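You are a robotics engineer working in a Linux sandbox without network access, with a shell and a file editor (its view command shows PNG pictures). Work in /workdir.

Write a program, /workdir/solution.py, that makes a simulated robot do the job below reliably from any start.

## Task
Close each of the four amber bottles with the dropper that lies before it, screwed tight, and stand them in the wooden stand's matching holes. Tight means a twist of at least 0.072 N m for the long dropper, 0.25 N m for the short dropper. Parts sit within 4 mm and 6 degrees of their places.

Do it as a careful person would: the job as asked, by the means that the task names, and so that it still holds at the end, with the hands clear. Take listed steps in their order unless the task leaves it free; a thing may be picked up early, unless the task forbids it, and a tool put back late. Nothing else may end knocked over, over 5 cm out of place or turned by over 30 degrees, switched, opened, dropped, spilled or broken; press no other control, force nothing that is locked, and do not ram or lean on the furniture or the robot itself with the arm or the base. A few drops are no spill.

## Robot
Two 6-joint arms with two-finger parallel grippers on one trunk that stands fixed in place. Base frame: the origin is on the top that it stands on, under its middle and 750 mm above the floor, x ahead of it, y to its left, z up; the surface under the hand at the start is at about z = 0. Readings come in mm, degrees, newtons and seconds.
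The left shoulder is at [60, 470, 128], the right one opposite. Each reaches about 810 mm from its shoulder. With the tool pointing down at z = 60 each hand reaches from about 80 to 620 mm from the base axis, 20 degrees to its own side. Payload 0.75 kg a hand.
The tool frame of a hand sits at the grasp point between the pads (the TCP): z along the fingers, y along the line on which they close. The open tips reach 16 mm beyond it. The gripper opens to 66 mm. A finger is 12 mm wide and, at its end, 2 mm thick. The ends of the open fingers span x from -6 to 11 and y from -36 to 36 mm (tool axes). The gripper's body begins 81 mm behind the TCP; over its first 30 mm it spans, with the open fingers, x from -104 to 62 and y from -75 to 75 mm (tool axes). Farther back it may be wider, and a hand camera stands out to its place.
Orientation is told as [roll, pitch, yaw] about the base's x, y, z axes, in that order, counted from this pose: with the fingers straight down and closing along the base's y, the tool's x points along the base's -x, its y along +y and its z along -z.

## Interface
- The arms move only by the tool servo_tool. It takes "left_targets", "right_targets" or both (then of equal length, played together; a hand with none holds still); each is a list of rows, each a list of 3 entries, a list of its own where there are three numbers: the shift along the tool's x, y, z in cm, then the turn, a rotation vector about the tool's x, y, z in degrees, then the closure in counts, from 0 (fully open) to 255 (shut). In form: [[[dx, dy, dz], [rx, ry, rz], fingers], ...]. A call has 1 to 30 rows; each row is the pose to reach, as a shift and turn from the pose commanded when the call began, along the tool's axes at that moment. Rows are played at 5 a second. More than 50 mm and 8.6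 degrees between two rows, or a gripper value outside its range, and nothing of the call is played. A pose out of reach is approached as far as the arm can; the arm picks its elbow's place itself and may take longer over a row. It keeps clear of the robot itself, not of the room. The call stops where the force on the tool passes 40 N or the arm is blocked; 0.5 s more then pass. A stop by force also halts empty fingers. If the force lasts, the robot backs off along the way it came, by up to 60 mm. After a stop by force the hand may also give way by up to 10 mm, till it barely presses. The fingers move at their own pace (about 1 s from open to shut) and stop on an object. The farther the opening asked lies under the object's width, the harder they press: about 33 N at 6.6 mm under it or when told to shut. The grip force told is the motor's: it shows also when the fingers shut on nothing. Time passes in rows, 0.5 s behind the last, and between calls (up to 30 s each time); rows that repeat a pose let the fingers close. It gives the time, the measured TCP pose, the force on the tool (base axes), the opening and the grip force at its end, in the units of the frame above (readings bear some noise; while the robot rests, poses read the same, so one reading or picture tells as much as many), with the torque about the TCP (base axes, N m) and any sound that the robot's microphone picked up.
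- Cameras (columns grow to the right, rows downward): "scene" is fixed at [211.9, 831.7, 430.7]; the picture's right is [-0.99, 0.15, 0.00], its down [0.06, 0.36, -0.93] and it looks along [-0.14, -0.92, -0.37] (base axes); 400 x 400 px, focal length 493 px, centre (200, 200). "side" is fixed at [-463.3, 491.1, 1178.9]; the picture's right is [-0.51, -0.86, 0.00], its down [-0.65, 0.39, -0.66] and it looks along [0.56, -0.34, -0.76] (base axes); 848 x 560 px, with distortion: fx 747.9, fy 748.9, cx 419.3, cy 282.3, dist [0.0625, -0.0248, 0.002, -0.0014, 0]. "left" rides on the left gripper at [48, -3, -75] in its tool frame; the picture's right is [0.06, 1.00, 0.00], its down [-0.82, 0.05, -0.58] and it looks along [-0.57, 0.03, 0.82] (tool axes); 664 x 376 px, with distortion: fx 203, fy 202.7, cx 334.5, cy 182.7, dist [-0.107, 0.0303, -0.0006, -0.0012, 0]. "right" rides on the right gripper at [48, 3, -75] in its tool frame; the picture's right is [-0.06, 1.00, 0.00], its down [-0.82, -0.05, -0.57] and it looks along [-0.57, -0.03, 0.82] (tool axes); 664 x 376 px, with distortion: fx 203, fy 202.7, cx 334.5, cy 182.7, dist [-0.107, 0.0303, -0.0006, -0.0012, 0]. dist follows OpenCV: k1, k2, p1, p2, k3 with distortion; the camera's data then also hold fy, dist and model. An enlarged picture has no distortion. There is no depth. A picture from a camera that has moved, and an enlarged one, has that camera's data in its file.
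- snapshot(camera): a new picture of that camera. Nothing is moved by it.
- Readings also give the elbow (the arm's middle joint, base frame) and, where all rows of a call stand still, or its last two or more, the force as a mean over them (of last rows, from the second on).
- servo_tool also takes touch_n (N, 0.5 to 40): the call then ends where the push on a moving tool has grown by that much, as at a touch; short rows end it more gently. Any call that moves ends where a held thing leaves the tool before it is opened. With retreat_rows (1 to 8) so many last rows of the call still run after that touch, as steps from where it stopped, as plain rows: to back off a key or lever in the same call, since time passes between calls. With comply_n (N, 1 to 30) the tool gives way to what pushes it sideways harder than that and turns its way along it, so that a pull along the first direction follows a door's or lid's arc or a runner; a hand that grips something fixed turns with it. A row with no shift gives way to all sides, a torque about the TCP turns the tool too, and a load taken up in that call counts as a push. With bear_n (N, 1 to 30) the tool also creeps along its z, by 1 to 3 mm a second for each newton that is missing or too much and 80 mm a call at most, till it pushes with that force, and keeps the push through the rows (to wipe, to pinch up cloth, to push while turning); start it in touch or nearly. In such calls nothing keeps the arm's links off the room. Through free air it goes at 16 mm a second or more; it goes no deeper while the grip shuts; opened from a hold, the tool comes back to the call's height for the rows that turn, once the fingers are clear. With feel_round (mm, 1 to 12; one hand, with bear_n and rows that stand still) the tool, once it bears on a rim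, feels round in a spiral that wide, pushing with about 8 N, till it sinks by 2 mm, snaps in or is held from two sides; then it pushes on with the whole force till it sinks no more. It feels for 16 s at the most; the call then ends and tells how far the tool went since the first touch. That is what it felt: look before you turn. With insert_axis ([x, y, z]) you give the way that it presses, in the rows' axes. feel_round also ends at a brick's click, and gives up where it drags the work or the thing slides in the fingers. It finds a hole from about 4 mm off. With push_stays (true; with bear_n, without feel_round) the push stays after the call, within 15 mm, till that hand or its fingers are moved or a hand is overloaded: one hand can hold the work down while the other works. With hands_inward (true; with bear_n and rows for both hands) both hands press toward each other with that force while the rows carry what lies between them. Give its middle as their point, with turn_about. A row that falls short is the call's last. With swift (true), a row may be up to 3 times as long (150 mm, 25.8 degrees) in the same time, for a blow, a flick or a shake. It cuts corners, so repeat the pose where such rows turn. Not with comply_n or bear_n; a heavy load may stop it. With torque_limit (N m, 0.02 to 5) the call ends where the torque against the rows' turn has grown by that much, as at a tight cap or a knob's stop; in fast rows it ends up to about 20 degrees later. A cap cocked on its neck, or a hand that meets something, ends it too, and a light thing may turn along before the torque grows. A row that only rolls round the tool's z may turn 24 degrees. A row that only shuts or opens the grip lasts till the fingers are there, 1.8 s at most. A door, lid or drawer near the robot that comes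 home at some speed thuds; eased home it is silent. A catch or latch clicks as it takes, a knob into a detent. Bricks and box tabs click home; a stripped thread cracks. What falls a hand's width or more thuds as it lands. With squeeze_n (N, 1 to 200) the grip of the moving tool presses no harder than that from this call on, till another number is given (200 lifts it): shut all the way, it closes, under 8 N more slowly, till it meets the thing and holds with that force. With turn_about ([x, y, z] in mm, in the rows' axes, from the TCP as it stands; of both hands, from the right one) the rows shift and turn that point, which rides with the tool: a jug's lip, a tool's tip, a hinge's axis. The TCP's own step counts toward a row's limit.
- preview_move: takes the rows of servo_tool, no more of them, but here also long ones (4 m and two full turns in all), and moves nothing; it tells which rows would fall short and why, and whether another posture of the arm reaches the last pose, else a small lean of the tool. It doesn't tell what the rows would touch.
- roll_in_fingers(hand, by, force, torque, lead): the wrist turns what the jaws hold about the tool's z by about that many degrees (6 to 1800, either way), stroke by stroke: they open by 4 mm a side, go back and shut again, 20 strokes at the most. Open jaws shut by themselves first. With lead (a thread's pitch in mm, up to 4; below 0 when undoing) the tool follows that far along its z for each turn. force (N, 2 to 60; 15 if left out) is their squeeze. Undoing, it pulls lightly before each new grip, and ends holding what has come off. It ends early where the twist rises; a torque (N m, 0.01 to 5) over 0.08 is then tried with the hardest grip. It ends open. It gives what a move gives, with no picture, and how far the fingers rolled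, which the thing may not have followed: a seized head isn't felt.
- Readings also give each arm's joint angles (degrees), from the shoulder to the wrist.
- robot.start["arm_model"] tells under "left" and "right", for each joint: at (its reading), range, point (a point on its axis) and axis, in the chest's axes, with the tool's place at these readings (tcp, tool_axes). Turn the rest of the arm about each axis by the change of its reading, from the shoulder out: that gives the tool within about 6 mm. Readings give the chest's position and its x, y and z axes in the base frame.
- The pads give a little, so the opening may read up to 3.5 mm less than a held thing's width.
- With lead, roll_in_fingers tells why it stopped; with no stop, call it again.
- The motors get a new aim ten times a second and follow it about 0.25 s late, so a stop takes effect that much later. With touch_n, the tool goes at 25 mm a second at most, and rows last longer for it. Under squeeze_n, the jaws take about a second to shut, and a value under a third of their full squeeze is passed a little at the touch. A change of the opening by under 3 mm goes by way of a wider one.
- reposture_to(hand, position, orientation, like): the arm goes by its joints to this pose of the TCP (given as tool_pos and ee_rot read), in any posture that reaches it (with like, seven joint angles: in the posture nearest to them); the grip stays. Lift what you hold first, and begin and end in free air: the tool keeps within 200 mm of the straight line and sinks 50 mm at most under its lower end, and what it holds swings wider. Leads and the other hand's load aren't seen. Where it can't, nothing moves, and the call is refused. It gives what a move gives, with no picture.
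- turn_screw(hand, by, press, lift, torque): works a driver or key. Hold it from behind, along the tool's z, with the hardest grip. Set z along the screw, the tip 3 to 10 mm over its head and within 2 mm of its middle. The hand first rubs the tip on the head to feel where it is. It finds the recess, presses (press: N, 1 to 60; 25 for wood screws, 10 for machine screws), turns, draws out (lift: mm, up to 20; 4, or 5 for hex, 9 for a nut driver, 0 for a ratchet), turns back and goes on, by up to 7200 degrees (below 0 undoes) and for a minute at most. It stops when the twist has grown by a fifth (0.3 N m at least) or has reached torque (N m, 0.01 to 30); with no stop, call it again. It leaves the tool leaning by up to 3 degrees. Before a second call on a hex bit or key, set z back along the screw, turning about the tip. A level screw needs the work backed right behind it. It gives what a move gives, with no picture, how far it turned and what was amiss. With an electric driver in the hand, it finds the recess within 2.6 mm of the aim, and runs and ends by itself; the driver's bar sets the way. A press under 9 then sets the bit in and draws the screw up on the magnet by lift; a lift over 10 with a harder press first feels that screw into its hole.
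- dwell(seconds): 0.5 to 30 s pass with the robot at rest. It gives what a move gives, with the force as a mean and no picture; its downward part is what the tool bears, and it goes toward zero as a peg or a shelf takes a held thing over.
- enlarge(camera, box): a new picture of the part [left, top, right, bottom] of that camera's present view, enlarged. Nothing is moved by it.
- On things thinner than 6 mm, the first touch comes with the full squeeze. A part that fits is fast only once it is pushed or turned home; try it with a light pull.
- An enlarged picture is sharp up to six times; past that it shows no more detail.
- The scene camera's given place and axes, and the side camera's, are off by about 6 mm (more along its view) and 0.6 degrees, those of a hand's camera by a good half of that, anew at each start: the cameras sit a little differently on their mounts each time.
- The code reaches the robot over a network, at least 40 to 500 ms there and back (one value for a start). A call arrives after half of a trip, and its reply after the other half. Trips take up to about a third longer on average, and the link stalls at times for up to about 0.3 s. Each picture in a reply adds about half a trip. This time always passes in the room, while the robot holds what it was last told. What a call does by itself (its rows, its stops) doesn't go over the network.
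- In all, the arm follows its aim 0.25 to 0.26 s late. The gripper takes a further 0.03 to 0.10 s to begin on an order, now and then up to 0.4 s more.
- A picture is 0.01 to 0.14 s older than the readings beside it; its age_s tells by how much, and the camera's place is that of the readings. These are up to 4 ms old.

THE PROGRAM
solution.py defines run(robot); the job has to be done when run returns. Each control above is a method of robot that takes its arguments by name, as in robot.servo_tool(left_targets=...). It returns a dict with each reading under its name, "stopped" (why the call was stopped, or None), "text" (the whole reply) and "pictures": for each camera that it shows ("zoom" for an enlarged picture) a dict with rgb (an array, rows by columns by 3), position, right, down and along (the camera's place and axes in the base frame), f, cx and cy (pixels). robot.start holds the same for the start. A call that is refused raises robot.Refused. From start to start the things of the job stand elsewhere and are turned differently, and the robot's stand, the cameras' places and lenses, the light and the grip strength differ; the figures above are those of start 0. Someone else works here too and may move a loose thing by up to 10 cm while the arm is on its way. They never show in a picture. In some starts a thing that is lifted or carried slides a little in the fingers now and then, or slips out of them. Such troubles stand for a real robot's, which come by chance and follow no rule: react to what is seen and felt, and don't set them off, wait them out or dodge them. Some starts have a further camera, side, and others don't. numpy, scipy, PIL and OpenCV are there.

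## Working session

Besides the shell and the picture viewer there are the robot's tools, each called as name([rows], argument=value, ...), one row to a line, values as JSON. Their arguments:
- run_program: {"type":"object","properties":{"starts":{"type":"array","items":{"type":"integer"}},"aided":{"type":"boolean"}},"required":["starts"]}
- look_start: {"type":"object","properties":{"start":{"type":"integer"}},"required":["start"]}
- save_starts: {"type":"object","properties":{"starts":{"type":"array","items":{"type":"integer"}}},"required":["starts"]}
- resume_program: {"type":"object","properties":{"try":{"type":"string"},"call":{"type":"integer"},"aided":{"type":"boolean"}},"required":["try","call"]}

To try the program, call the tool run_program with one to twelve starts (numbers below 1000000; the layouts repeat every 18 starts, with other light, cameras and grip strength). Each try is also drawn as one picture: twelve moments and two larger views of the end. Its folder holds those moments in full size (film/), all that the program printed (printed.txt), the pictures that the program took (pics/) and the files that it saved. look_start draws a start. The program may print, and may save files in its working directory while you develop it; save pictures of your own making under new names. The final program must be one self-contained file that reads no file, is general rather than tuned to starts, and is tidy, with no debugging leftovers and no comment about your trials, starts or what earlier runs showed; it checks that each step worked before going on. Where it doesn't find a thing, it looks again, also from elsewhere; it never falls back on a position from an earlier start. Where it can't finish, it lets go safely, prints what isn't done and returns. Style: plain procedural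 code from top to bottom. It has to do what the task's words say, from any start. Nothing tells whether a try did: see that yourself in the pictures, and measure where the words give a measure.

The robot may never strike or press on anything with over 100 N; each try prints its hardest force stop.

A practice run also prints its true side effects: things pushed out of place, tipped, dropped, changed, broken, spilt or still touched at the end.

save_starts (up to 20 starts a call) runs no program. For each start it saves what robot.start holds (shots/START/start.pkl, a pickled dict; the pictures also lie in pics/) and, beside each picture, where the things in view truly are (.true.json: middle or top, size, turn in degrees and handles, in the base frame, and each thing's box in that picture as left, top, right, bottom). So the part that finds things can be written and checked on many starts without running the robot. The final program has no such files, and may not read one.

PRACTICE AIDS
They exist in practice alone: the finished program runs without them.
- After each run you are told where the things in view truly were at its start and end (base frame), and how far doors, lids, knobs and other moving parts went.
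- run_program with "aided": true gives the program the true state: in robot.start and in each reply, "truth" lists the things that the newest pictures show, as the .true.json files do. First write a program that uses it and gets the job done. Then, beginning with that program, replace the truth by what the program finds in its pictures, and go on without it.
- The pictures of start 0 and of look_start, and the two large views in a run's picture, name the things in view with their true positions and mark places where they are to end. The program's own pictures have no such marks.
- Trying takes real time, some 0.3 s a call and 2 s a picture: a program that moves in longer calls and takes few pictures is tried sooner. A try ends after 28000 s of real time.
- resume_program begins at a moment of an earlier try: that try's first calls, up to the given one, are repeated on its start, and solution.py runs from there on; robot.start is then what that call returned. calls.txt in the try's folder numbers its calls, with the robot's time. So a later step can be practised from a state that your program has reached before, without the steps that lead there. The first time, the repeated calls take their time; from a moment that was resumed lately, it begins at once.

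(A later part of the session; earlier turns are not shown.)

View /workdir/runs/024_start40/film.png

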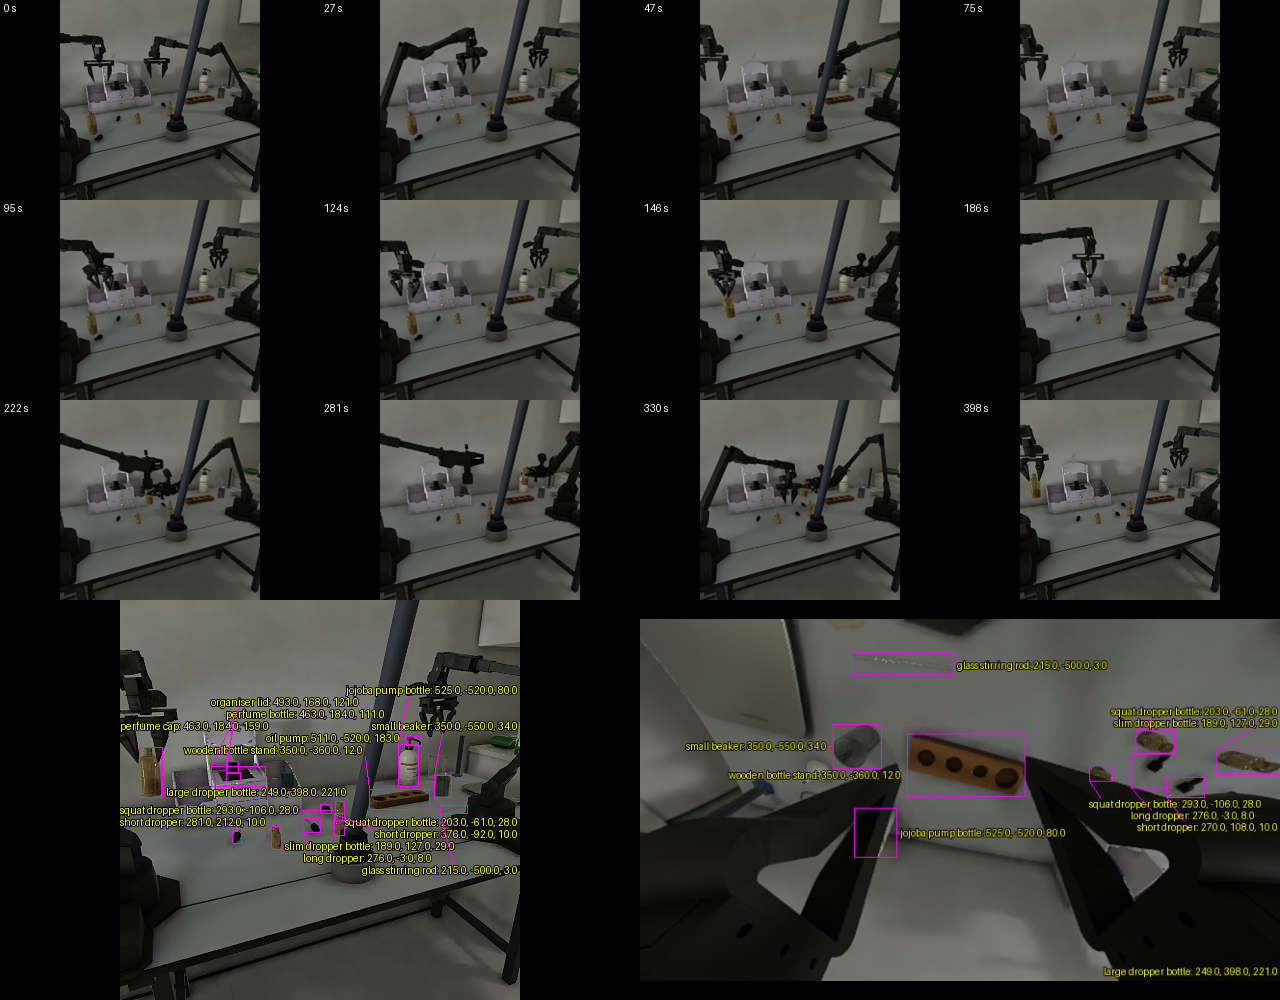

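```bash
cd /workdir; wc -l src/*.py; cat dev/build.sh; cat dev/x4.py
```

```text
  236 src/p1.py
  446 src/p2.py
  284 src/p3.py
  269 src/p4.py
  445 src/p5.py
 1680 total
#!/bin/bash
# build.sh [extra.py] ; RESUME="('run',n)" for resume ; FINAL=1 for the clean program
cd /workdir
if [ -n "$FINAL" ]; then cat src/p[0-9].py | grep -v '^ *dbg(' > solution.py; else
{ cat src/p[0-9].py $1; echo "_RESUME = ${RESUME:-None}"; cat dev/wrap.py; } > solution.py; fi
python3 -m py_compile solution.py


# fault injection: forced further looks / wrong dropper / collar never seats
import os as _o
_S = int(_o.getcwd().split('start')[-1])
_odd, _seat, _round, _away = odd_one, seat, look_round, put_away
class _End(BaseException): pass
def odd_one(things, family, score, lead):
    if _S in (237, 309) and family == 'cap':
        right = _odd(things, family, score, lead)
        return sorted((t for t in things if t is not right), key=lambda t: -t.pose[1, 3])[1]
    return _odd(things, family, score, lead if _S in (417, 237, 309, 40, 49) else 99)
def seat(worker, holder):
    if _S in (40, 49): raise Trouble('forced')
    return _seat(worker, holder)
_step = next_step
def next_step(b, d, h):
    if _S not in (417, 237, 309, 40, 49) or (_S != 417 and _D.get('away')) or (_S == 49 and h == 0): return True
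    return _step(b, d, h)
def put_away():
    _D['away'] = 1
    return _away()
```

```bash
cd /workdir; cat src/p5.py
```

```text
# ---------------------------------------------------------------- closing a bottle

STROKE = 120  # the hand's roll to either side
TIGHT = {LONG_STEM: 0.072 + 0.12, SHORT_STEM: 0.25 + 0.07}  # N m: the twist asked for, and more for friction
COCKED = 8  # a cap that leans more than this does not sit on its thread
# Where a part is tried, one after the other, if it does not go in at once.
ASIDES = [radius * turn(angle * Z)[:, 0] for radius, angle in (
    (0, 0), (2.8, 0), (0, 0), (1.8, 270), (1.5, 0), (1.8, 180), (1.8, 90))]


def station(worker):
    """Where a bottle's lip is while it is being closed."""
    return np.array([250, 50 * worker.sign, 200])


def with_y(pose, way):
    """The same pose of a round thing, turned about its axis so that its y is nearest to `way`."""
    across = unit(np.cross(way, pose[:3, 2]))
    return frame(pose[:3, 3], np.c_[across, np.cross(pose[:3, 2], across), pose[:3, 2]])


def side_grasp(holder, kind, pose):
    """The holder's pose round the body of a bottle."""
    pose = with_y(pose, own_pose(holder, *WAIT)[:3, 1])
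    return pose @ frame((height_of(kind) - BELOW_LIP[kind]) * Z, turn(90 * Y))


def present(holder):
    """Brings the bottle in the holder's hand to the station, upright."""
    foot = frame(station(other(holder)) - height_of(holder.load.kind) * Z)
    glide(holder, with_y(foot, own_pose(holder, *WAIT)[:3, 1]) @ inv(holder.hold))


def hand_over(worker, holder):
    """The holder takes the bottle's body from the side while the worker holds its neck."""
    bottle, lip = worker.load, station(worker)
    kind = bottle.kind
    travel(holder, own_pose(holder, *WAIT))
    fingers(holder, OPEN)
    travel(worker, upright(worker, lip, height_of(kind), 0))
    pose = held(worker)
    for back, span, spread in ((70, 12, [0.05, 5, 5, 5, 0.02]), (30, 0, [0.05, 3, 1.5, 1, 0.02])):
        glide(holder, side_grasp(holder, kind, pose) @ frame(-back * Z))
        view = look_at(holder, carry(pose, [[0, 0, 0], [0, 0, height_of(kind)]]), radius_of(kind) + 14)
        pose, share = fit_shape(view, kind, with_y(pose, tool(holder)[:3, 1]), spread, height_of(kind) - 6, span)
        dbg('side', share, pose[:3, 3] - held(worker)[:3, 3], check(bottle, pose))
        if share < 0.3:
            raise Trouble(f'the {holder.name} hand does not see the {bottle.name}')
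    grasp = side_grasp(holder, kind, pose)
    glide(holder, grasp, stride=15)
    settle(holder, grasp, 1.5)
    mismatch = carry(held(worker), height_of(kind) * Z) - carry(pose, height_of(kind) * Z)
    mismatch[2] = min(mismatch[2], 0)  # a bottle that hangs lower than the worker knows has slid in its fingers
    world.mismatch = world.mismatch_above = mismatch
    grip(holder, bottle, pose, height_of(kind) - BELOW_LIP[kind])
    let_go(worker)
    glide(worker, raised(tool(worker), 45))
    stand_by(holder)


def presented(holder):
    """The pose of the holder's bottle as the worker must take it, since the two arms' errors differ."""
    return frame(world.mismatch) @ held(holder)


def over_neck(worker, pose, kind, gap):
    """The worker's pose that holds the dropper on a bottle's axis, its collar `gap` over the lip."""
    cap = with_y(pose, pointing(-20 * worker.sign, 0, 180)[:, 1]) @ frame((height_of(kind) + gap) * Z)
    return cap @ inv(worker.hold)


def line_up(worker, holder, first):
    """Measures where the stem is beside the bottle's axis, corrects for it and tells how far off it was.

    Each hand's camera tells that across its own line of sight, so the errors of the two arms drop out.
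    The first look, with the whole stem in view, also tells how the dropper leans in the fingers.
    """
    kind, cap, axis = holder.load.kind, held(worker), held(holder)[:3, 2]
    length = worker.load.stem - 9 if first else 11
    ends, lip = carry(cap, [[0, 0, -2], [0, 0, -length]]), height_of(kind) * Z
    ways, gaps = [axis], [[0, 0]]
    for arm, shift in ((holder, -world.mismatch), (worker, np.zeros(3))):
        guess = with_y(frame(shift) @ presented(holder), tool(arm)[:3, 1])
        view = look_at(arm, np.vstack([ends + shift, carry(guess, lip - 36 * Z)]), radius_of(kind) + 4)
        if arm is holder:
            bottle, share = fit_shape(view, kind, guess, [0.05, 1.5, 1.5, 0.02, 0.02])
            stem, clearness = fit_stem(view, ends + shift, 0.15 * length if first else 0, 13 if first else 5)
        else:
            ignore_table_bottles(view)
            bottle, share = max((fit_shape(view, kind, guess, [0.05, 5, 5, 1, 0.02], span=span) for span in (0, 12)),
                                key=lambda fit: fit[1])
            stem, clearness = ends, 1
        mouth = carry(bottle, lip)
        ways.append(unit(np.cross(axis, mouth - view.pose[:3, 3])))
        gaps.append((stem - mouth) @ ways[-1])
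        dbg(' stem', arm.name, share, float(clearness), gaps[-1], (inv(guess) @ bottle)[:3, 3], turn_of((inv(guess) @ bottle)[:3, :3])[0])
        if share < 0.12 or clearness < (0.35 if first else 0.6):
            if first:
                raise Trouble('the stem and the neck are not seen clearly')
            gaps[-1] = [0, 0]
    upper, lower = np.linalg.solve(ways, gaps).T
    if first:
        lean = np.degrees(np.cross(cap[:3, 2], unit(axis * (length - 2) + upper - lower)))
        hold = worker.hold @ frame(-2 * Z, turn(lean @ cap[:3, :3])) @ frame(2 * Z)
        if not 40 < angle_between(hold[:3, 2], -Z) < 115:
            raise Trouble(f'the {worker.load.name} leans too far in the fingers')
        worker.hold = hold
    error = ends[0] - upper - carry(presented(holder), lip)
    world.mismatch = world.mismatch + error - (error @ axis) * axis
    dbg('line up', upper, lower, world.mismatch, collar_gap(worker, holder), true_gap())
    return max(norm(upper), norm(lower))


def collar_gap(worker, holder):
    return (inv(presented(holder)) @ held(worker))[2, 3] - height_of(holder.load.kind)


def seat(worker, holder):
    """Lowers the collar over the neck. If it stays on the lip, lifts it and tries a little to the side."""
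    kind, gaps = holder.load.kind, []
    for aside in ASIDES:
        goal = over_neck(worker, frame(aside) @ presented(holder), kind, 4)
        glide(worker, goal, stride=8)
        settle(worker, goal, 0.8)
        dbg('over lip', aside[:2], collar_gap(worker, holder), true_gap())
        gaps.append(touch_down(worker, goal, lambda: collar_gap(worker, holder)))
        dbg('touched', gaps[-1], true_gap())
        if gaps[-1] < max(max(gaps) - 5, -RESTING):
            return
        glide(worker, raised(tool(worker), 11 - collar_gap(worker, holder)), stride=6)
    raise Trouble('the collar does not go over the neck')


def insert(worker, holder):
    """Lowers the dropper's stem into the bottle and leaves its cap resting on the neck."""
    bottle, dropper = holder.load, worker.load
    kind, stem = bottle.kind, dropper.stem
    stand_by(holder)
    sight_held(holder)
    if tool(worker)[2, 0] < 0.5:
        travel(worker, own_pose(worker, 250, 150, 260, -20, 90, 0))
    foot = frame(station(worker) - height_of(kind) * Z)
    travel(worker, over_neck(worker, foot, kind, stem + 30))
    sight_held(worker)
    if carry(held(worker), -stem * Z)[2] < station(worker)[2] + 22:
        glide(worker, over_neck(worker, foot, kind, stem + 30))
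    present(holder)
    for gap, first in ((stem + 15, True), (27, False)):
        for _ in range(4):
            goal = over_neck(worker, presented(holder), kind, gap)
            glide(worker, goal, stride=12)
            if collar_gap(worker, holder) > gap + 7:
                raise Trouble('the stem has met the lip')
            settle(worker, goal, 1.5)
            if line_up(worker, holder, first) < 2.5:
                break
        else:
            raise Trouble('the stem does not line up with the neck')
    seat(worker, holder)
    bottle.dropper, bottle.turned = dropper, 0
    let_go(worker)
    glide(worker, tool(worker) @ frame(-40 * Z), stride=15)
    dbg('released', true_gap())
    glide(worker, raised(tool(worker), 60))


def over_cap(worker, holder, angle, height=0):
    """The worker's pose from above, `height` over its place round the collar, its last joint at an angle."""
    cap = cap_on(holder.load, presented(holder))
    azimuth = bearing(cap[:3, 3] - worker.shoulder) - angle - worker.offset[5]
    return with_y(cap, pointing(azimuth)[:, 1]) @ frame((2 + TIPS + height) * Z, DOWN)


def reach_over(worker, holder):
    """Takes the worker's open hand over the neck of the bottle that the holder presents."""
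    present(holder)
    world.mismatch = world.mismatch_above
    if tool(worker)[2, 0] > 0.5:
        glide(worker, over_cap(worker, holder, STROKE * worker.sign, 55))
    else:
        travel(worker, over_cap(worker, holder, np.clip(worker.read[5], -STROKE, STROKE), 55))


def sight_cap(worker, holder):
    """Takes the place of the cap on the held bottle anew. Tells whether it sits straight."""
    guess = cap_on(holder.load, presented(holder))
    view = look_at(worker, carry(guess, [[0, 0, 0], [0, 0, height_of('cap')]]), 20)
    seen, share = fit_shape(view, 'cap', guess, [3, 3, 3, 3, 3], pivot=COLLAR / 2, span=12)
    straight = angle_between(seen[:3, 2], guess[:3, 2]) < COCKED
    dbg('cap', share, carry(seen, COLLAR / 2 * Z) - carry(guess, COLLAR / 2 * Z), angle_between(seen[:3, 2], guess[:3, 2]), true_gap())
    if share < 0.4:
        holder.load.dropper.missing, holder.load.dropper, holder.load.tight = True, None, False
        raise Trouble(f'the dropper is not on the {holder.load.name}')
    if straight:
        world.mismatch = world.mismatch + carry(seen, COLLAR / 2 * Z) - carry(guess, COLLAR / 2 * Z)
    return straight


def come_round(worker, holder, angle, height=0, opening=PINCH_OPENING):
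    """Brings the open fingers round the collar, or lower. Tells whether a cap sits straight there."""
    fingers(worker, opening)
    roll(worker, angle)
    glide(worker, over_cap(worker, holder, angle, 45))
    straight = bool(holder.load.dropper) and sight_cap(worker, holder)
    goal = over_cap(worker, holder, angle, height)
    glide(worker, goal, stride=15)
    settle(worker, goal, 1.0)
    return straight


def twist(arm):
    """The mean twist that a resting hand keeps up about its axis."""
    return np.mean([-tool(arm)[:3, 2] @ note(world.robot.dwell(seconds=0.5))[arm.name + '_torque'] for _ in range(4)])


def screw(worker, holder):
    """Turns the cap down from above, stroke by stroke, till it bears the twist that is asked for."""
    bottle, wanted = holder.load, TIGHT[holder.load.dropper.stem]
    reach_over(worker, holder)
    for _ in range(5):
        come_round(worker, holder, -STROKE)
        fingers(worker, 0, 15)
        reply = roll(worker, STROKE, pace=9, press=2.5, torque_limit=0.1)
        bottle.turned += worker.read[5] + STROKE
        dbg('stroke', bottle.turned, reply[worker.name + '_torque'][2], worker.width, true_gap())
        if reply['stopped']:
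            break
    for _ in range(3):
        straight = come_round(worker, holder, -STROKE)
        fingers(worker, 0)
        for _ in range(10):
            reply = roll(worker, worker.read[5] + 2, pace=1)
            dbg(' tighten', worker.read[5], reply[worker.name + '_torque'][2], worker.width, reply[worker.name + '_grasp_force'], true_gap())
            if reply[worker.name + '_torque'][2] > wanted and twist(worker) > wanted:
                dbg('TIGHT', straight, true_gap())
                bottle.tight = straight and bottle.turned > 360
                if bottle.tight:
                    return
                roll(worker, -STROKE - 40, pace=9)
                raise Trouble(f'the cap is jammed on the {bottle.name}')
    raise Trouble(f'the {bottle.name} does not get tight')


def take_back(worker, holder):
    """The worker takes the bottle from above, by its cap if that is tight, and the holder draws away."""
    bottle = holder.load
    if norm(tool(worker)[:3, 3] - over_cap(worker, holder, 0)[:3, 3]) > 25:
        reach_over(worker, holder)
    across = bearing(station(worker) - worker.shoulder)
    height = 0 if bottle.tight else RESTING + 5 - BELOW_LIP[bottle.kind]
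    opening = PINCH_OPENING if bottle.tight else OPEN
    come_round(worker, holder, across, height, opening)
    grip(worker, bottle, presented(holder), height_of(bottle.kind) - 5 + height)
    let_go(holder, OPEN)
    glide(holder, tool(holder) @ frame(-60 * Z), stride=20)
    glide(holder, own_pose(holder, *WAIT))


# ---------------------------------------------------------------- the stand

def sight_foot(arm, view):
    """Takes the pose of a bottle that hangs over the stand anew, since it may have swung round its collar."""
    kind, fits = arm.load.kind, []
    pivot = height_of(kind) - 5
    for angle in range(-12, 13, 4):
        guess = held(arm) @ frame(pivot * Z, turn(angle * Y)) @ frame(-pivot * Z)
        pose, share = fit_shape(view, kind, guess, [1, 2, 0.05, 0.02, 4], pivot, foot=True)
        fits.append((share - 0.004 * abs(angle), pose))
    share, pose = max(fits, key=lambda fit: fit[0])
    dbg('foot', share, pose[:3, 3] - held(arm)[:3, 3], turn_of((inv(held(arm)) @ pose)[:3, :3]), check(arm.load, pose))
    if share > 0.6:
        arm.hold = inv(tool(arm)) @ pose


def put_in_stand(arm, hole):
    """Stands the held bottle in a hole of the stand."""
    bottle = arm.load

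    def floor():
        return carry(world.stand, [HOLES[hole][1], 0, HOLE_FLOOR])

    def over_hole(height):
        return upright(arm, floor() + height * Z, 0, bearing(world.stand[:3, 0]))

    def see_hole(height):
        glide(arm, over_hole(height))
        view = look_at(arm, [floor() + 18 * Z], 65)
        pose, length = fit_stand(view, world.stand)
        dbg('stand', pose[:3, 3] - world.stand[:3, 3], length)
        if length < 100:
            glide(arm, over_hole(clear))
            find_stand(arm)
            raise Trouble('the stand has moved')
        move_stand(pose)
        sight_foot(arm, view)

    clear = 20 + max([50] + [top_of(rest) for rest in world.things if rest.placed])
    travel(arm, over_hole(clear))
    sight_held(arm)
    see_hole(70)
    for aside in ASIDES[:1] + ASIDES[2:]:
        see_hole(38)
        goal = frame(aside) @ over_hole(26)
        glide(arm, goal, stride=10)
        settle(arm, goal, 0.8)
        dbg('over hole', true_foot(bottle, hole))
        level = touch_down(arm, goal, lambda: held(arm)[2, 3] - floor()[2], lowest=2)
        dbg('down', level, true_foot(bottle, hole))
        if level < 8:
            break
        glide(arm, raised(tool(arm), 25), stride=8)
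    else:
        raise Trouble(f'the {bottle.name} does not go into its hole')
    bottle.pose, bottle.on_table = frame(floor()), True
    let_go(arm)
    glide(arm, over_hole(55), stride=15)
    sight(arm, bottle)
    dbg('stood', bottle.pose[:3, 3] - floor(), true_foot(bottle, hole))
    if norm(carry(bottle.pose, height_of(bottle.kind) * Z) - floor() - height_of(bottle.kind) * Z) > 7:
        raise Trouble(f'the {bottle.name} does not sit in its hole')
    bottle.placed = True
    glide(arm, over_hole(clear))


# ---------------------------------------------------------------- the job

def choose_worker(bottle, dropper):
    """The hand that has more room at both parts; the right one if even, since it also serves the stand."""
    def merit(arm):
        on_bottle, on_dropper = grasp_plans(arm, bottle), grasp_plans(arm, dropper)
        if not on_dropper:
            return -1000
        return min(on_dropper[0].merit, on_bottle[0].merit if on_bottle else 0, 12) + 3 * (arm.name == 'right')

    return max(world.arms, key=merit)


def next_step(bottle, dropper, hole):
    """Does the one step that is due, going by where the bottle and its dropper are. True when all are done."""
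    right = world.arms[1]
    carrier = next((arm for arm in world.arms if arm.load is bottle), None)
    if bottle.missing:
        find_again(bottle)
    elif dropper.missing:
        find_again(dropper)
    elif carrier is None:
        arm = right if bottle.tight else choose_worker(bottle, dropper)
        if fallen(bottle):  # the hand that picks it up has it by the body, and so is its holder
            arm = other(arm)
        if not grasp_plans(arm, bottle):
            arm = other(arm)
        stand_by(other(arm))
        pick(arm, bottle)
    elif not from_side(carrier):
        if bottle.tight and carrier is right:
            put_in_stand(right, hole)
        elif bottle.tight or not grasp_plans(carrier, dropper):
            set_down(carrier)
        else:
            hand_over(carrier, other(carrier))
    elif other(carrier).load:
        insert(other(carrier), carrier)
    elif bottle.dropper and not bottle.tight:
        screw(other(carrier), carrier)
    elif bottle.tight or not grasp_plans(other(carrier), dropper):
        take_back(other(carrier), carrier)
    else:
        stand_by(carrier)
        pick(other(carrier), dropper)
    return bottle.placed


def put_away():
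    """Does one step toward empty hands. True when they are empty."""
    for arm in sorted(world.arms, key=from_side):
        if from_side(arm):
            take_back(other(arm), arm)
        elif arm.load:
            stand_by(other(arm))
            set_down(arm)
        else:
            continue
        return False
    return True


def draw_back():
    """Parts the hands and takes them clear after a step has failed."""
    for arm in sorted(world.arms, key=from_side):
        servo(arm, np.zeros((5, 2, 3)))
        if arm.load is None or (arm.load is other(arm).load and not from_side(arm)):
            level = abs(tool(arm)[2, 2]) < 0.5
            let_go(arm, max(arm.width, OPEN if level else PINCH_OPENING))
            if level:
                glide(arm, tool(arm) @ frame(-45 * Z), stride=15)
                continue
        if not from_side(arm):
            glide(arm, raised(tool(arm), np.clip(330 - tool(arm)[2, 3], 0, 110)), stride=15)
    return True


def persist(step, *parts):
    """Repeats a step till it tells that all is done, drawing back after each failure. False if it never does."""
    failures, failed = 0, False
    for _ in range(40):
        try:
            if failed:
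                draw_back()
            failed = False
            if step(*parts):
                return True
        except (Trouble, world.robot.Refused, ValueError, cv2.error) as trouble:
            print(f'Trouble: {trouble}.')
            dbg('TROUBLE', trouble)
            failures, failed = failures + 1, True
            if failures > 4:
                break
    return False


def look_round():
    world.things = []
    world.pairs = find_things()
    find_stand(world.arms[1])
    behind_parts = max(middle_of(thing)[0] for thing in world.things) + 45
    world.far_edge = max(world.far_edge, min(behind_parts, world.stand[0, 3] + 70))
    return True


def run(robot):
    get_ready(robot)
    if not (persist(withdraw) and persist(look_round)):
        print('Not done: no bottle is closed, since the things were not all found.')
        return
    for hole, (bottle, dropper) in enumerate(world.pairs):
        dbg('=====', hole, bottle.kind)
        if not persist(next_step, bottle, dropper, hole):
            print(f'Not done: the {bottle.name} is not closed and in its hole.')
            persist(draw_back)
            if not persist(put_away):
                print('Not done: the remaining bottles, since a hand could not put its load down.')
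                return
    persist(withdraw)
```

```bash
cd /workdir; cat src/p4.py
```

```text
# ---------------------------------------------------------------- keeping clear

def hand_points(arm, opening):
    """Points on the gripper and on what it holds, in the tool frame."""
    points = [[x * (4.7 + 0.17 * back), side * (opening / 2 + out * (3 + 0.53 * back)), TIPS - back]
              for back in (0, 10, 20, 35, 50, 65, 80) for x in (-1, 1) for side in (-1, 1) for out in (0, 1)]
    for xs, ys, zs in (((-22, 22), range(-75, 76, 25), (-81, -105)), ((36, 62), (-15, 15), (-60, -90)),
                       ((-104, -65), (-21, 21), (-105, -145)), ((-30, 30), (-35, 35), (-150, -HAND))):
        points += [[x, y, z] for x in xs for y in ys for z in zs]
    if arm.load and arm.load.kind == 'cap':
        points += list(carry(arm.hold, [-arm.load.stem * Z, height_of('cap') * Z]))
    elif arm.load:
        points += list(carry(arm.hold, radius_of(arm.load.kind) * np.array([X, Y, -X, -Y])))
    return np.array(points)


def posts(skip=None):
    """What stands on the table, as upright cylinders: x, y, radius and top."""
    found = [[0, 0, 58, 70], [-15, 0, 40, 900]] + [[*arm.shoulder[:2], 55, 170] for arm in world.arms]
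    for thing in world.things:
        if thing is skip or not thing.on_table:
            continue
        if thing.kind == 'cap':
            found += [[*carry(thing.pose, along * Z)[:2], 10.5, 21] for along in (8, 20, 32)]
            found += [[*carry(thing.pose, -along * Z)[:2], 4, 14] for along in np.arange(5, thing.stem, 8)]
        else:
            found.append([*thing.pose[:2, 3], radius_of(thing.kind), thing.pose[2, 3] + top_of(thing)])
    return np.array(found)


def clutter_gap(points, edge):
    """How near points come to the clutter at the back of the table, which begins at x = edge."""
    left = points[points[:, 1] > -90]
    return min(np.maximum(edge + behind - left[:, 0], left[:, 2] - height).min(initial=np.inf)
               for behind, height in ((0, 130), (15, 185), (65, 300)))


def clearance(arm, poses, opening, target=None):
    """How near the hand comes to the other hand, to the clutter and to the things, but for its target."""
    points = np.vstack([carry(pose, hand_points(arm, opening)) for pose in poses])
    cylinders = posts(target)
    beside = norm(points[:, None, :2] - cylinders[:, :2], axis=2) - cylinders[:, 2]
    mate = carry(tool(other(arm)), hand_points(other(arm), other(arm).width))
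    edge = max(world.far_edge, middle_of(target)[0] + 45) if target else world.far_edge
    return min(np.maximum(beside, points[:, 2:] - cylinders[:, 3]).min(), clutter_gap(points, edge),
               norm(points[::3, None] - mate, axis=2).min() - 15)


def drawn_back(arm, pose):
    """The joint angles of a pose, drawn straight back till the hand is clear of the clutter."""
    while clutter_gap(carry(pose, hand_points(arm, arm.width)), world.far_edge) < 15:
        pose = frame(-10 * X) @ pose
    return joints_for(arm, pose)


def travel(arm, pose):
    """Moves through free air, by way of a high pose near the shoulder if the direct way is not clear."""
    if np.abs(joints_for(arm, pose) - arm.read - arm.offset).max() < 1.5:
        return
    start, end = drawn_back(arm, tool(arm)), drawn_back(arm, pose)

    def high(q):
        wrist = q[4] + (q[1] + q[2] - 80) * np.cos(np.radians(q[3]))
        return np.array([q[0], -4, 84, q[3], np.clip(wrist, 25, 120), q[5]])

    routes, gaps = [[start, end], [start, high((start + end) / 2), end], [start, high(start), high(end), end]], []
    for route in routes:
        path = [q for a, b in zip(route, route[1:]) for q in np.linspace(a, b, 12)]
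        gaps.append(min(clearance(arm, [forward(arm, q) for q in path[1:-1]], arm.width), 15))
        if gaps[-1] == 15:
            break
    dbg('travel', arm.name, np.array(gaps), start, end, when=gaps[0] < 15)
    swing(arm, *[forward(arm, q) for q in routes[int(np.argmax(gaps))]], pose)


# ---------------------------------------------------------------- picking up and putting down

PINCH_OPENING = 38
BELOW_LIP = {'large': 43, 'slim': 39, 'squat': 39}  # where a bottle is gripped from the side


def fallen(thing):
    return thing.kind != 'cap' and lies(thing)


def opening_for(thing):
    return OPEN if fallen(thing) else PINCH_OPENING


def grasp_height(thing):
    """Where on its axis a thing is picked up: by the collar, by the neck or, a fallen bottle, by the body."""
    if thing.kind == 'cap':
        return COLLAR / 2
    return height_of(thing.kind) - (BELOW_LIP[thing.kind] if lies(thing) else 4 if thing.dropper else 6.5)


def grasp_pose(thing, plan):
    """The tool's pose for pinching a thing from above."""
    azimuth, depth, lean = plan.outward, 6, np.radians(plan.lean)
    if lies(thing):
        azimuth = bearing(thing.pose[:3, 2] if fallen(thing) else -thing.pose[:3, 2])
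        depth = (radius_of(thing.kind) - 3.5 - 4.7 * np.sin(lean)) / np.cos(lean)
    axes = pointing(azimuth + plan.swerve, 90 - plan.lean)
    return frame(carry(thing.pose, grasp_height(thing) * Z), axes) @ frame((depth - TIPS) * Z)


def lift_for(thing):
    """How far a thing must be raised to pass over the others."""
    return 25 + max([60] + [top_of(rest) for rest in world.things
                            if rest is not thing and rest.on_table and rest.kind != 'cap' and not rest.placed])


def grasp_plans(arm, thing):
    """The swerves and leans with which the arm reaches a thing, those with the most room round the hand first."""
    plans, outward = [], bearing(thing.pose[:3, 3] - arm.shoulder)
    swerves, cost = ((0, -14, 14), 0.8) if lies(thing) else (range(-150, 151, 15), 0.01)
    for swerve in swerves:
        for lean in (0, 10) if fallen(thing) else (0, 10, 20, 30):
            plan = SimpleNamespace(outward=outward, swerve=swerve, lean=lean)
            pose = grasp_pose(thing, plan)
            if within_reach(arm, pose, 3) and within_reach(arm, raised(pose, lift_for(thing) + 10), 3):
                room = clearance(arm, [pose], opening_for(thing), thing)
                failures = sum(angle_between(pose[:3, 0], axes[:, 0]) < 8 for axes in thing.blocked)
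                plan.merit = min(room, 18) - 0.15 * lean - cost * abs(swerve) - 6 * failures
                plans.append(plan)
    return sorted(plans, key=lambda plan: -plan.merit)


def sight(arm, thing):
    """Takes the pose of a thing on the table anew from a close picture."""
    if lies(thing):
        kind, spread = thing.kind, [2, 6, 6, 6, 1.5]
        guess = lying(kind, middle_of(thing), bearing(-thing.pose[:3, 2]), thing.dip)
    elif thing.dropper:
        kind, spread, guess = 'cap', [6, 6, 2, 0.5, 0.5], cap_on(thing, frame(thing.pose[:3, 3]))
    else:
        kind, spread, guess = thing.kind, [6, 6, 2, 0.3, 0.3], standing(thing.pose[:3, 3])
    view = look_at(arm, carry(guess, [[0, 0, 0], [0, 0, height_of(kind)]]), radius_of(kind) + 14)
    pose, share = fit_shape(view, kind, guess, spread, span=14)
    if kind != thing.kind:
        pose = pose @ inv(cap_on(thing, np.eye(4)))
    dbg('sight', thing.kind, share, pose[:3, 3] - thing.pose[:3, 3], check(thing, pose))
    if share < (0.55 if kind == 'cap' else 0.4):
        thing.missing = True
        raise Trouble(f'the {thing.name} is not where it was')
    thing.pose = pose


def centred(hold, height):
    """A round thing's pose in the tool frame after flat fingers have closed on it at a height on its axis."""
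    axis = unit(hold[:3, 2] * [1, 0, 1])
    return frame(carry(hold, height * Z) * [1, 0, 1], np.c_[np.cross(Y, axis), Y, axis]) @ frame(-height * Z)


def grip(arm, thing, pose, height):
    """Shuts the fingers on a thing that has the given pose, at a height on its axis."""
    arm.load, arm.hold, thing.on_table = thing, centred(inv(tool(arm)) @ pose, height), False
    fingers(arm, 0)
    dbg('gripped', arm.name, arm.width)


def let_go(arm, opening=PINCH_OPENING):
    arm.load = None
    fingers(arm, opening)


def held(arm):
    return tool(arm) @ arm.hold


def from_side(arm):
    """Whether the arm holds a bottle by its body."""
    return bool(arm.load) and arm.load.kind != 'cap' and abs(arm.hold[0, 2]) > 0.8


def sight_held(arm):
    """Takes the pose of the thing in a hand anew if it has slid or turned in the fingers."""
    thing = arm.load
    if thing.kind == 'cap' or from_side(arm):
        kind, part = thing.kind, np.eye(4)
    elif thing.tight:
        kind, part = 'cap', cap_on(thing, np.eye(4))
    else:
        return
    ends = [[0, 0, 0], [0, 0, height_of(kind)]]
    view = look_at(arm, carry(held(arm) @ part, ends + [[0, 0, -20]]), radius_of(kind) + 8)
    slide = slide_of(view, kind, held(arm) @ part)
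    dbg('slide', arm.name, thing.kind, float(slide), arm.width, check(thing, held(arm)))
    if slide > 3.2:
        arm.hold = arm.hold @ frame(-(slide + 1) * Z)
    if from_side(arm):
        guess = held(arm)
        pose, share = fit_shape(view, kind, guess, [0.5, 0.5, 2, 0.3, 5], pivot=inv(arm.hold)[2, 3])
        dbg('held', arm.name, share, (inv(guess) @ pose)[:3, 3], turn_of((inv(guess) @ pose)[:3, :3]), check(arm.load, guess), check(arm.load, pose))
        if share > 0.62 and angle_between(pose[:3, 2], guess[:3, 2]) > 8:
            arm.hold = inv(tool(arm)) @ pose


def pick(arm, thing):
    """Picks a thing up from the table and lifts it over the others."""
    plans, lift = grasp_plans(arm, thing), lift_for(thing)
    if plans:
        travel(arm, raised(grasp_pose(thing, plans[0]), lift))
    for plan in plans:
        grasp = grasp_pose(thing, plan)
        if allowed(arm, raised(grasp, lift), grasp):
            break
    else:
        raise Trouble(f'the {thing.name} is out of reach')
    dbg('pick', arm.name, thing.kind, plan.swerve, plan.lean, plan.merit)
    if plan is not plans[0]:
        travel(arm, raised(grasp, lift))
    if lies(thing) or thing.dropper:
        fingers(arm, opening_for(thing))
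        glide(arm, raised(grasp, 55))
        sight(arm, thing)
    else:
        fingers(arm, OPEN)
        glide(arm, frame(max(30 - 1.5 * plan.lean, 0) * unit(grasp[:3, 0] * [1, 1, 0])) @ raised(grasp, 45))
        sight(arm, thing)
        fingers(arm, PINCH_OPENING)
    grasp = grasp_pose(thing, plan)
    over = raised(grasp, 40 if thing.dropper or fallen(thing) else 24)
    glide(arm, over)
    settle(arm, over, 2)
    if all(glide(arm, raised(grasp, 0.3), stride=10) > 6 for _ in range(2)):
        thing.missing = True
        thing.blocked.append(grasp[:3, :3])
        raise Trouble(f'something is in the way of the fingers at the {thing.name}')
    settle(arm, grasp)
    dbg('at grasp', (inv(grasp) @ tool(arm))[:3, 3], check(thing))
    grip(arm, thing, thing.pose, grasp_height(thing))
    glide(arm, raised(grasp, lift), stride=20)
    if fallen(thing):
        world.mismatch = world.mismatch_above = np.zeros(3)
        stand_by(arm)
    if thing.kind != 'cap':
        sight_held(arm)


def upright(arm, place, height, azimuth):
    """The tool pose that holds a bottle upright with its point at `height` on a place."""
    lean = np.degrees(np.arctan2(-arm.hold[0, 2], -arm.hold[2, 2]))
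    return frame(place, pointing(azimuth, 90 - lean)) @ frame(-carry(arm.hold, height * Z))


def set_down(arm):
    """Puts the held thing on a free spot that both hands reach."""
    thing, cylinders = arm.load, posts()
    spots = [np.array([x, y, 0]) for x in range(150, 311, 20) for y in range(-60, 41, 20)
             if all(norm([x, y] - mate.shoulder[:2]) < 530 for mate in world.arms)]
    spot = max(spots, key=lambda spot: min((norm(cylinders[:, :2] - spot[:2], axis=1) - cylinders[:, 2]).min(), 80)
               - norm(spot - [220, -10, 0]) / 20)

    def on_spot():
        if thing.kind == 'cap':
            return lying('cap', spot - thing.stem / 2 * X, 0, thing.dip) @ inv(arm.hold)
        return upright(arm, spot, 0, bearing(spot - arm.shoulder))

    travel(arm, raised(on_spot(), lift_for(thing)))
    sight_held(arm)
    glide(arm, raised(on_spot(), 18))
    touch_down(arm, raised(on_spot(), 18), lambda: tool(arm)[2, 3])
    dbg('set down', held(arm)[:3, 3] - spot, check(thing, held(arm)))
    thing.pose, thing.on_table = held(arm) if thing.kind == 'cap' else standing(held(arm)[:3, 3]), True
    let_go(arm)
    glide(arm, raised(tool(arm), 70), stride=20)
```

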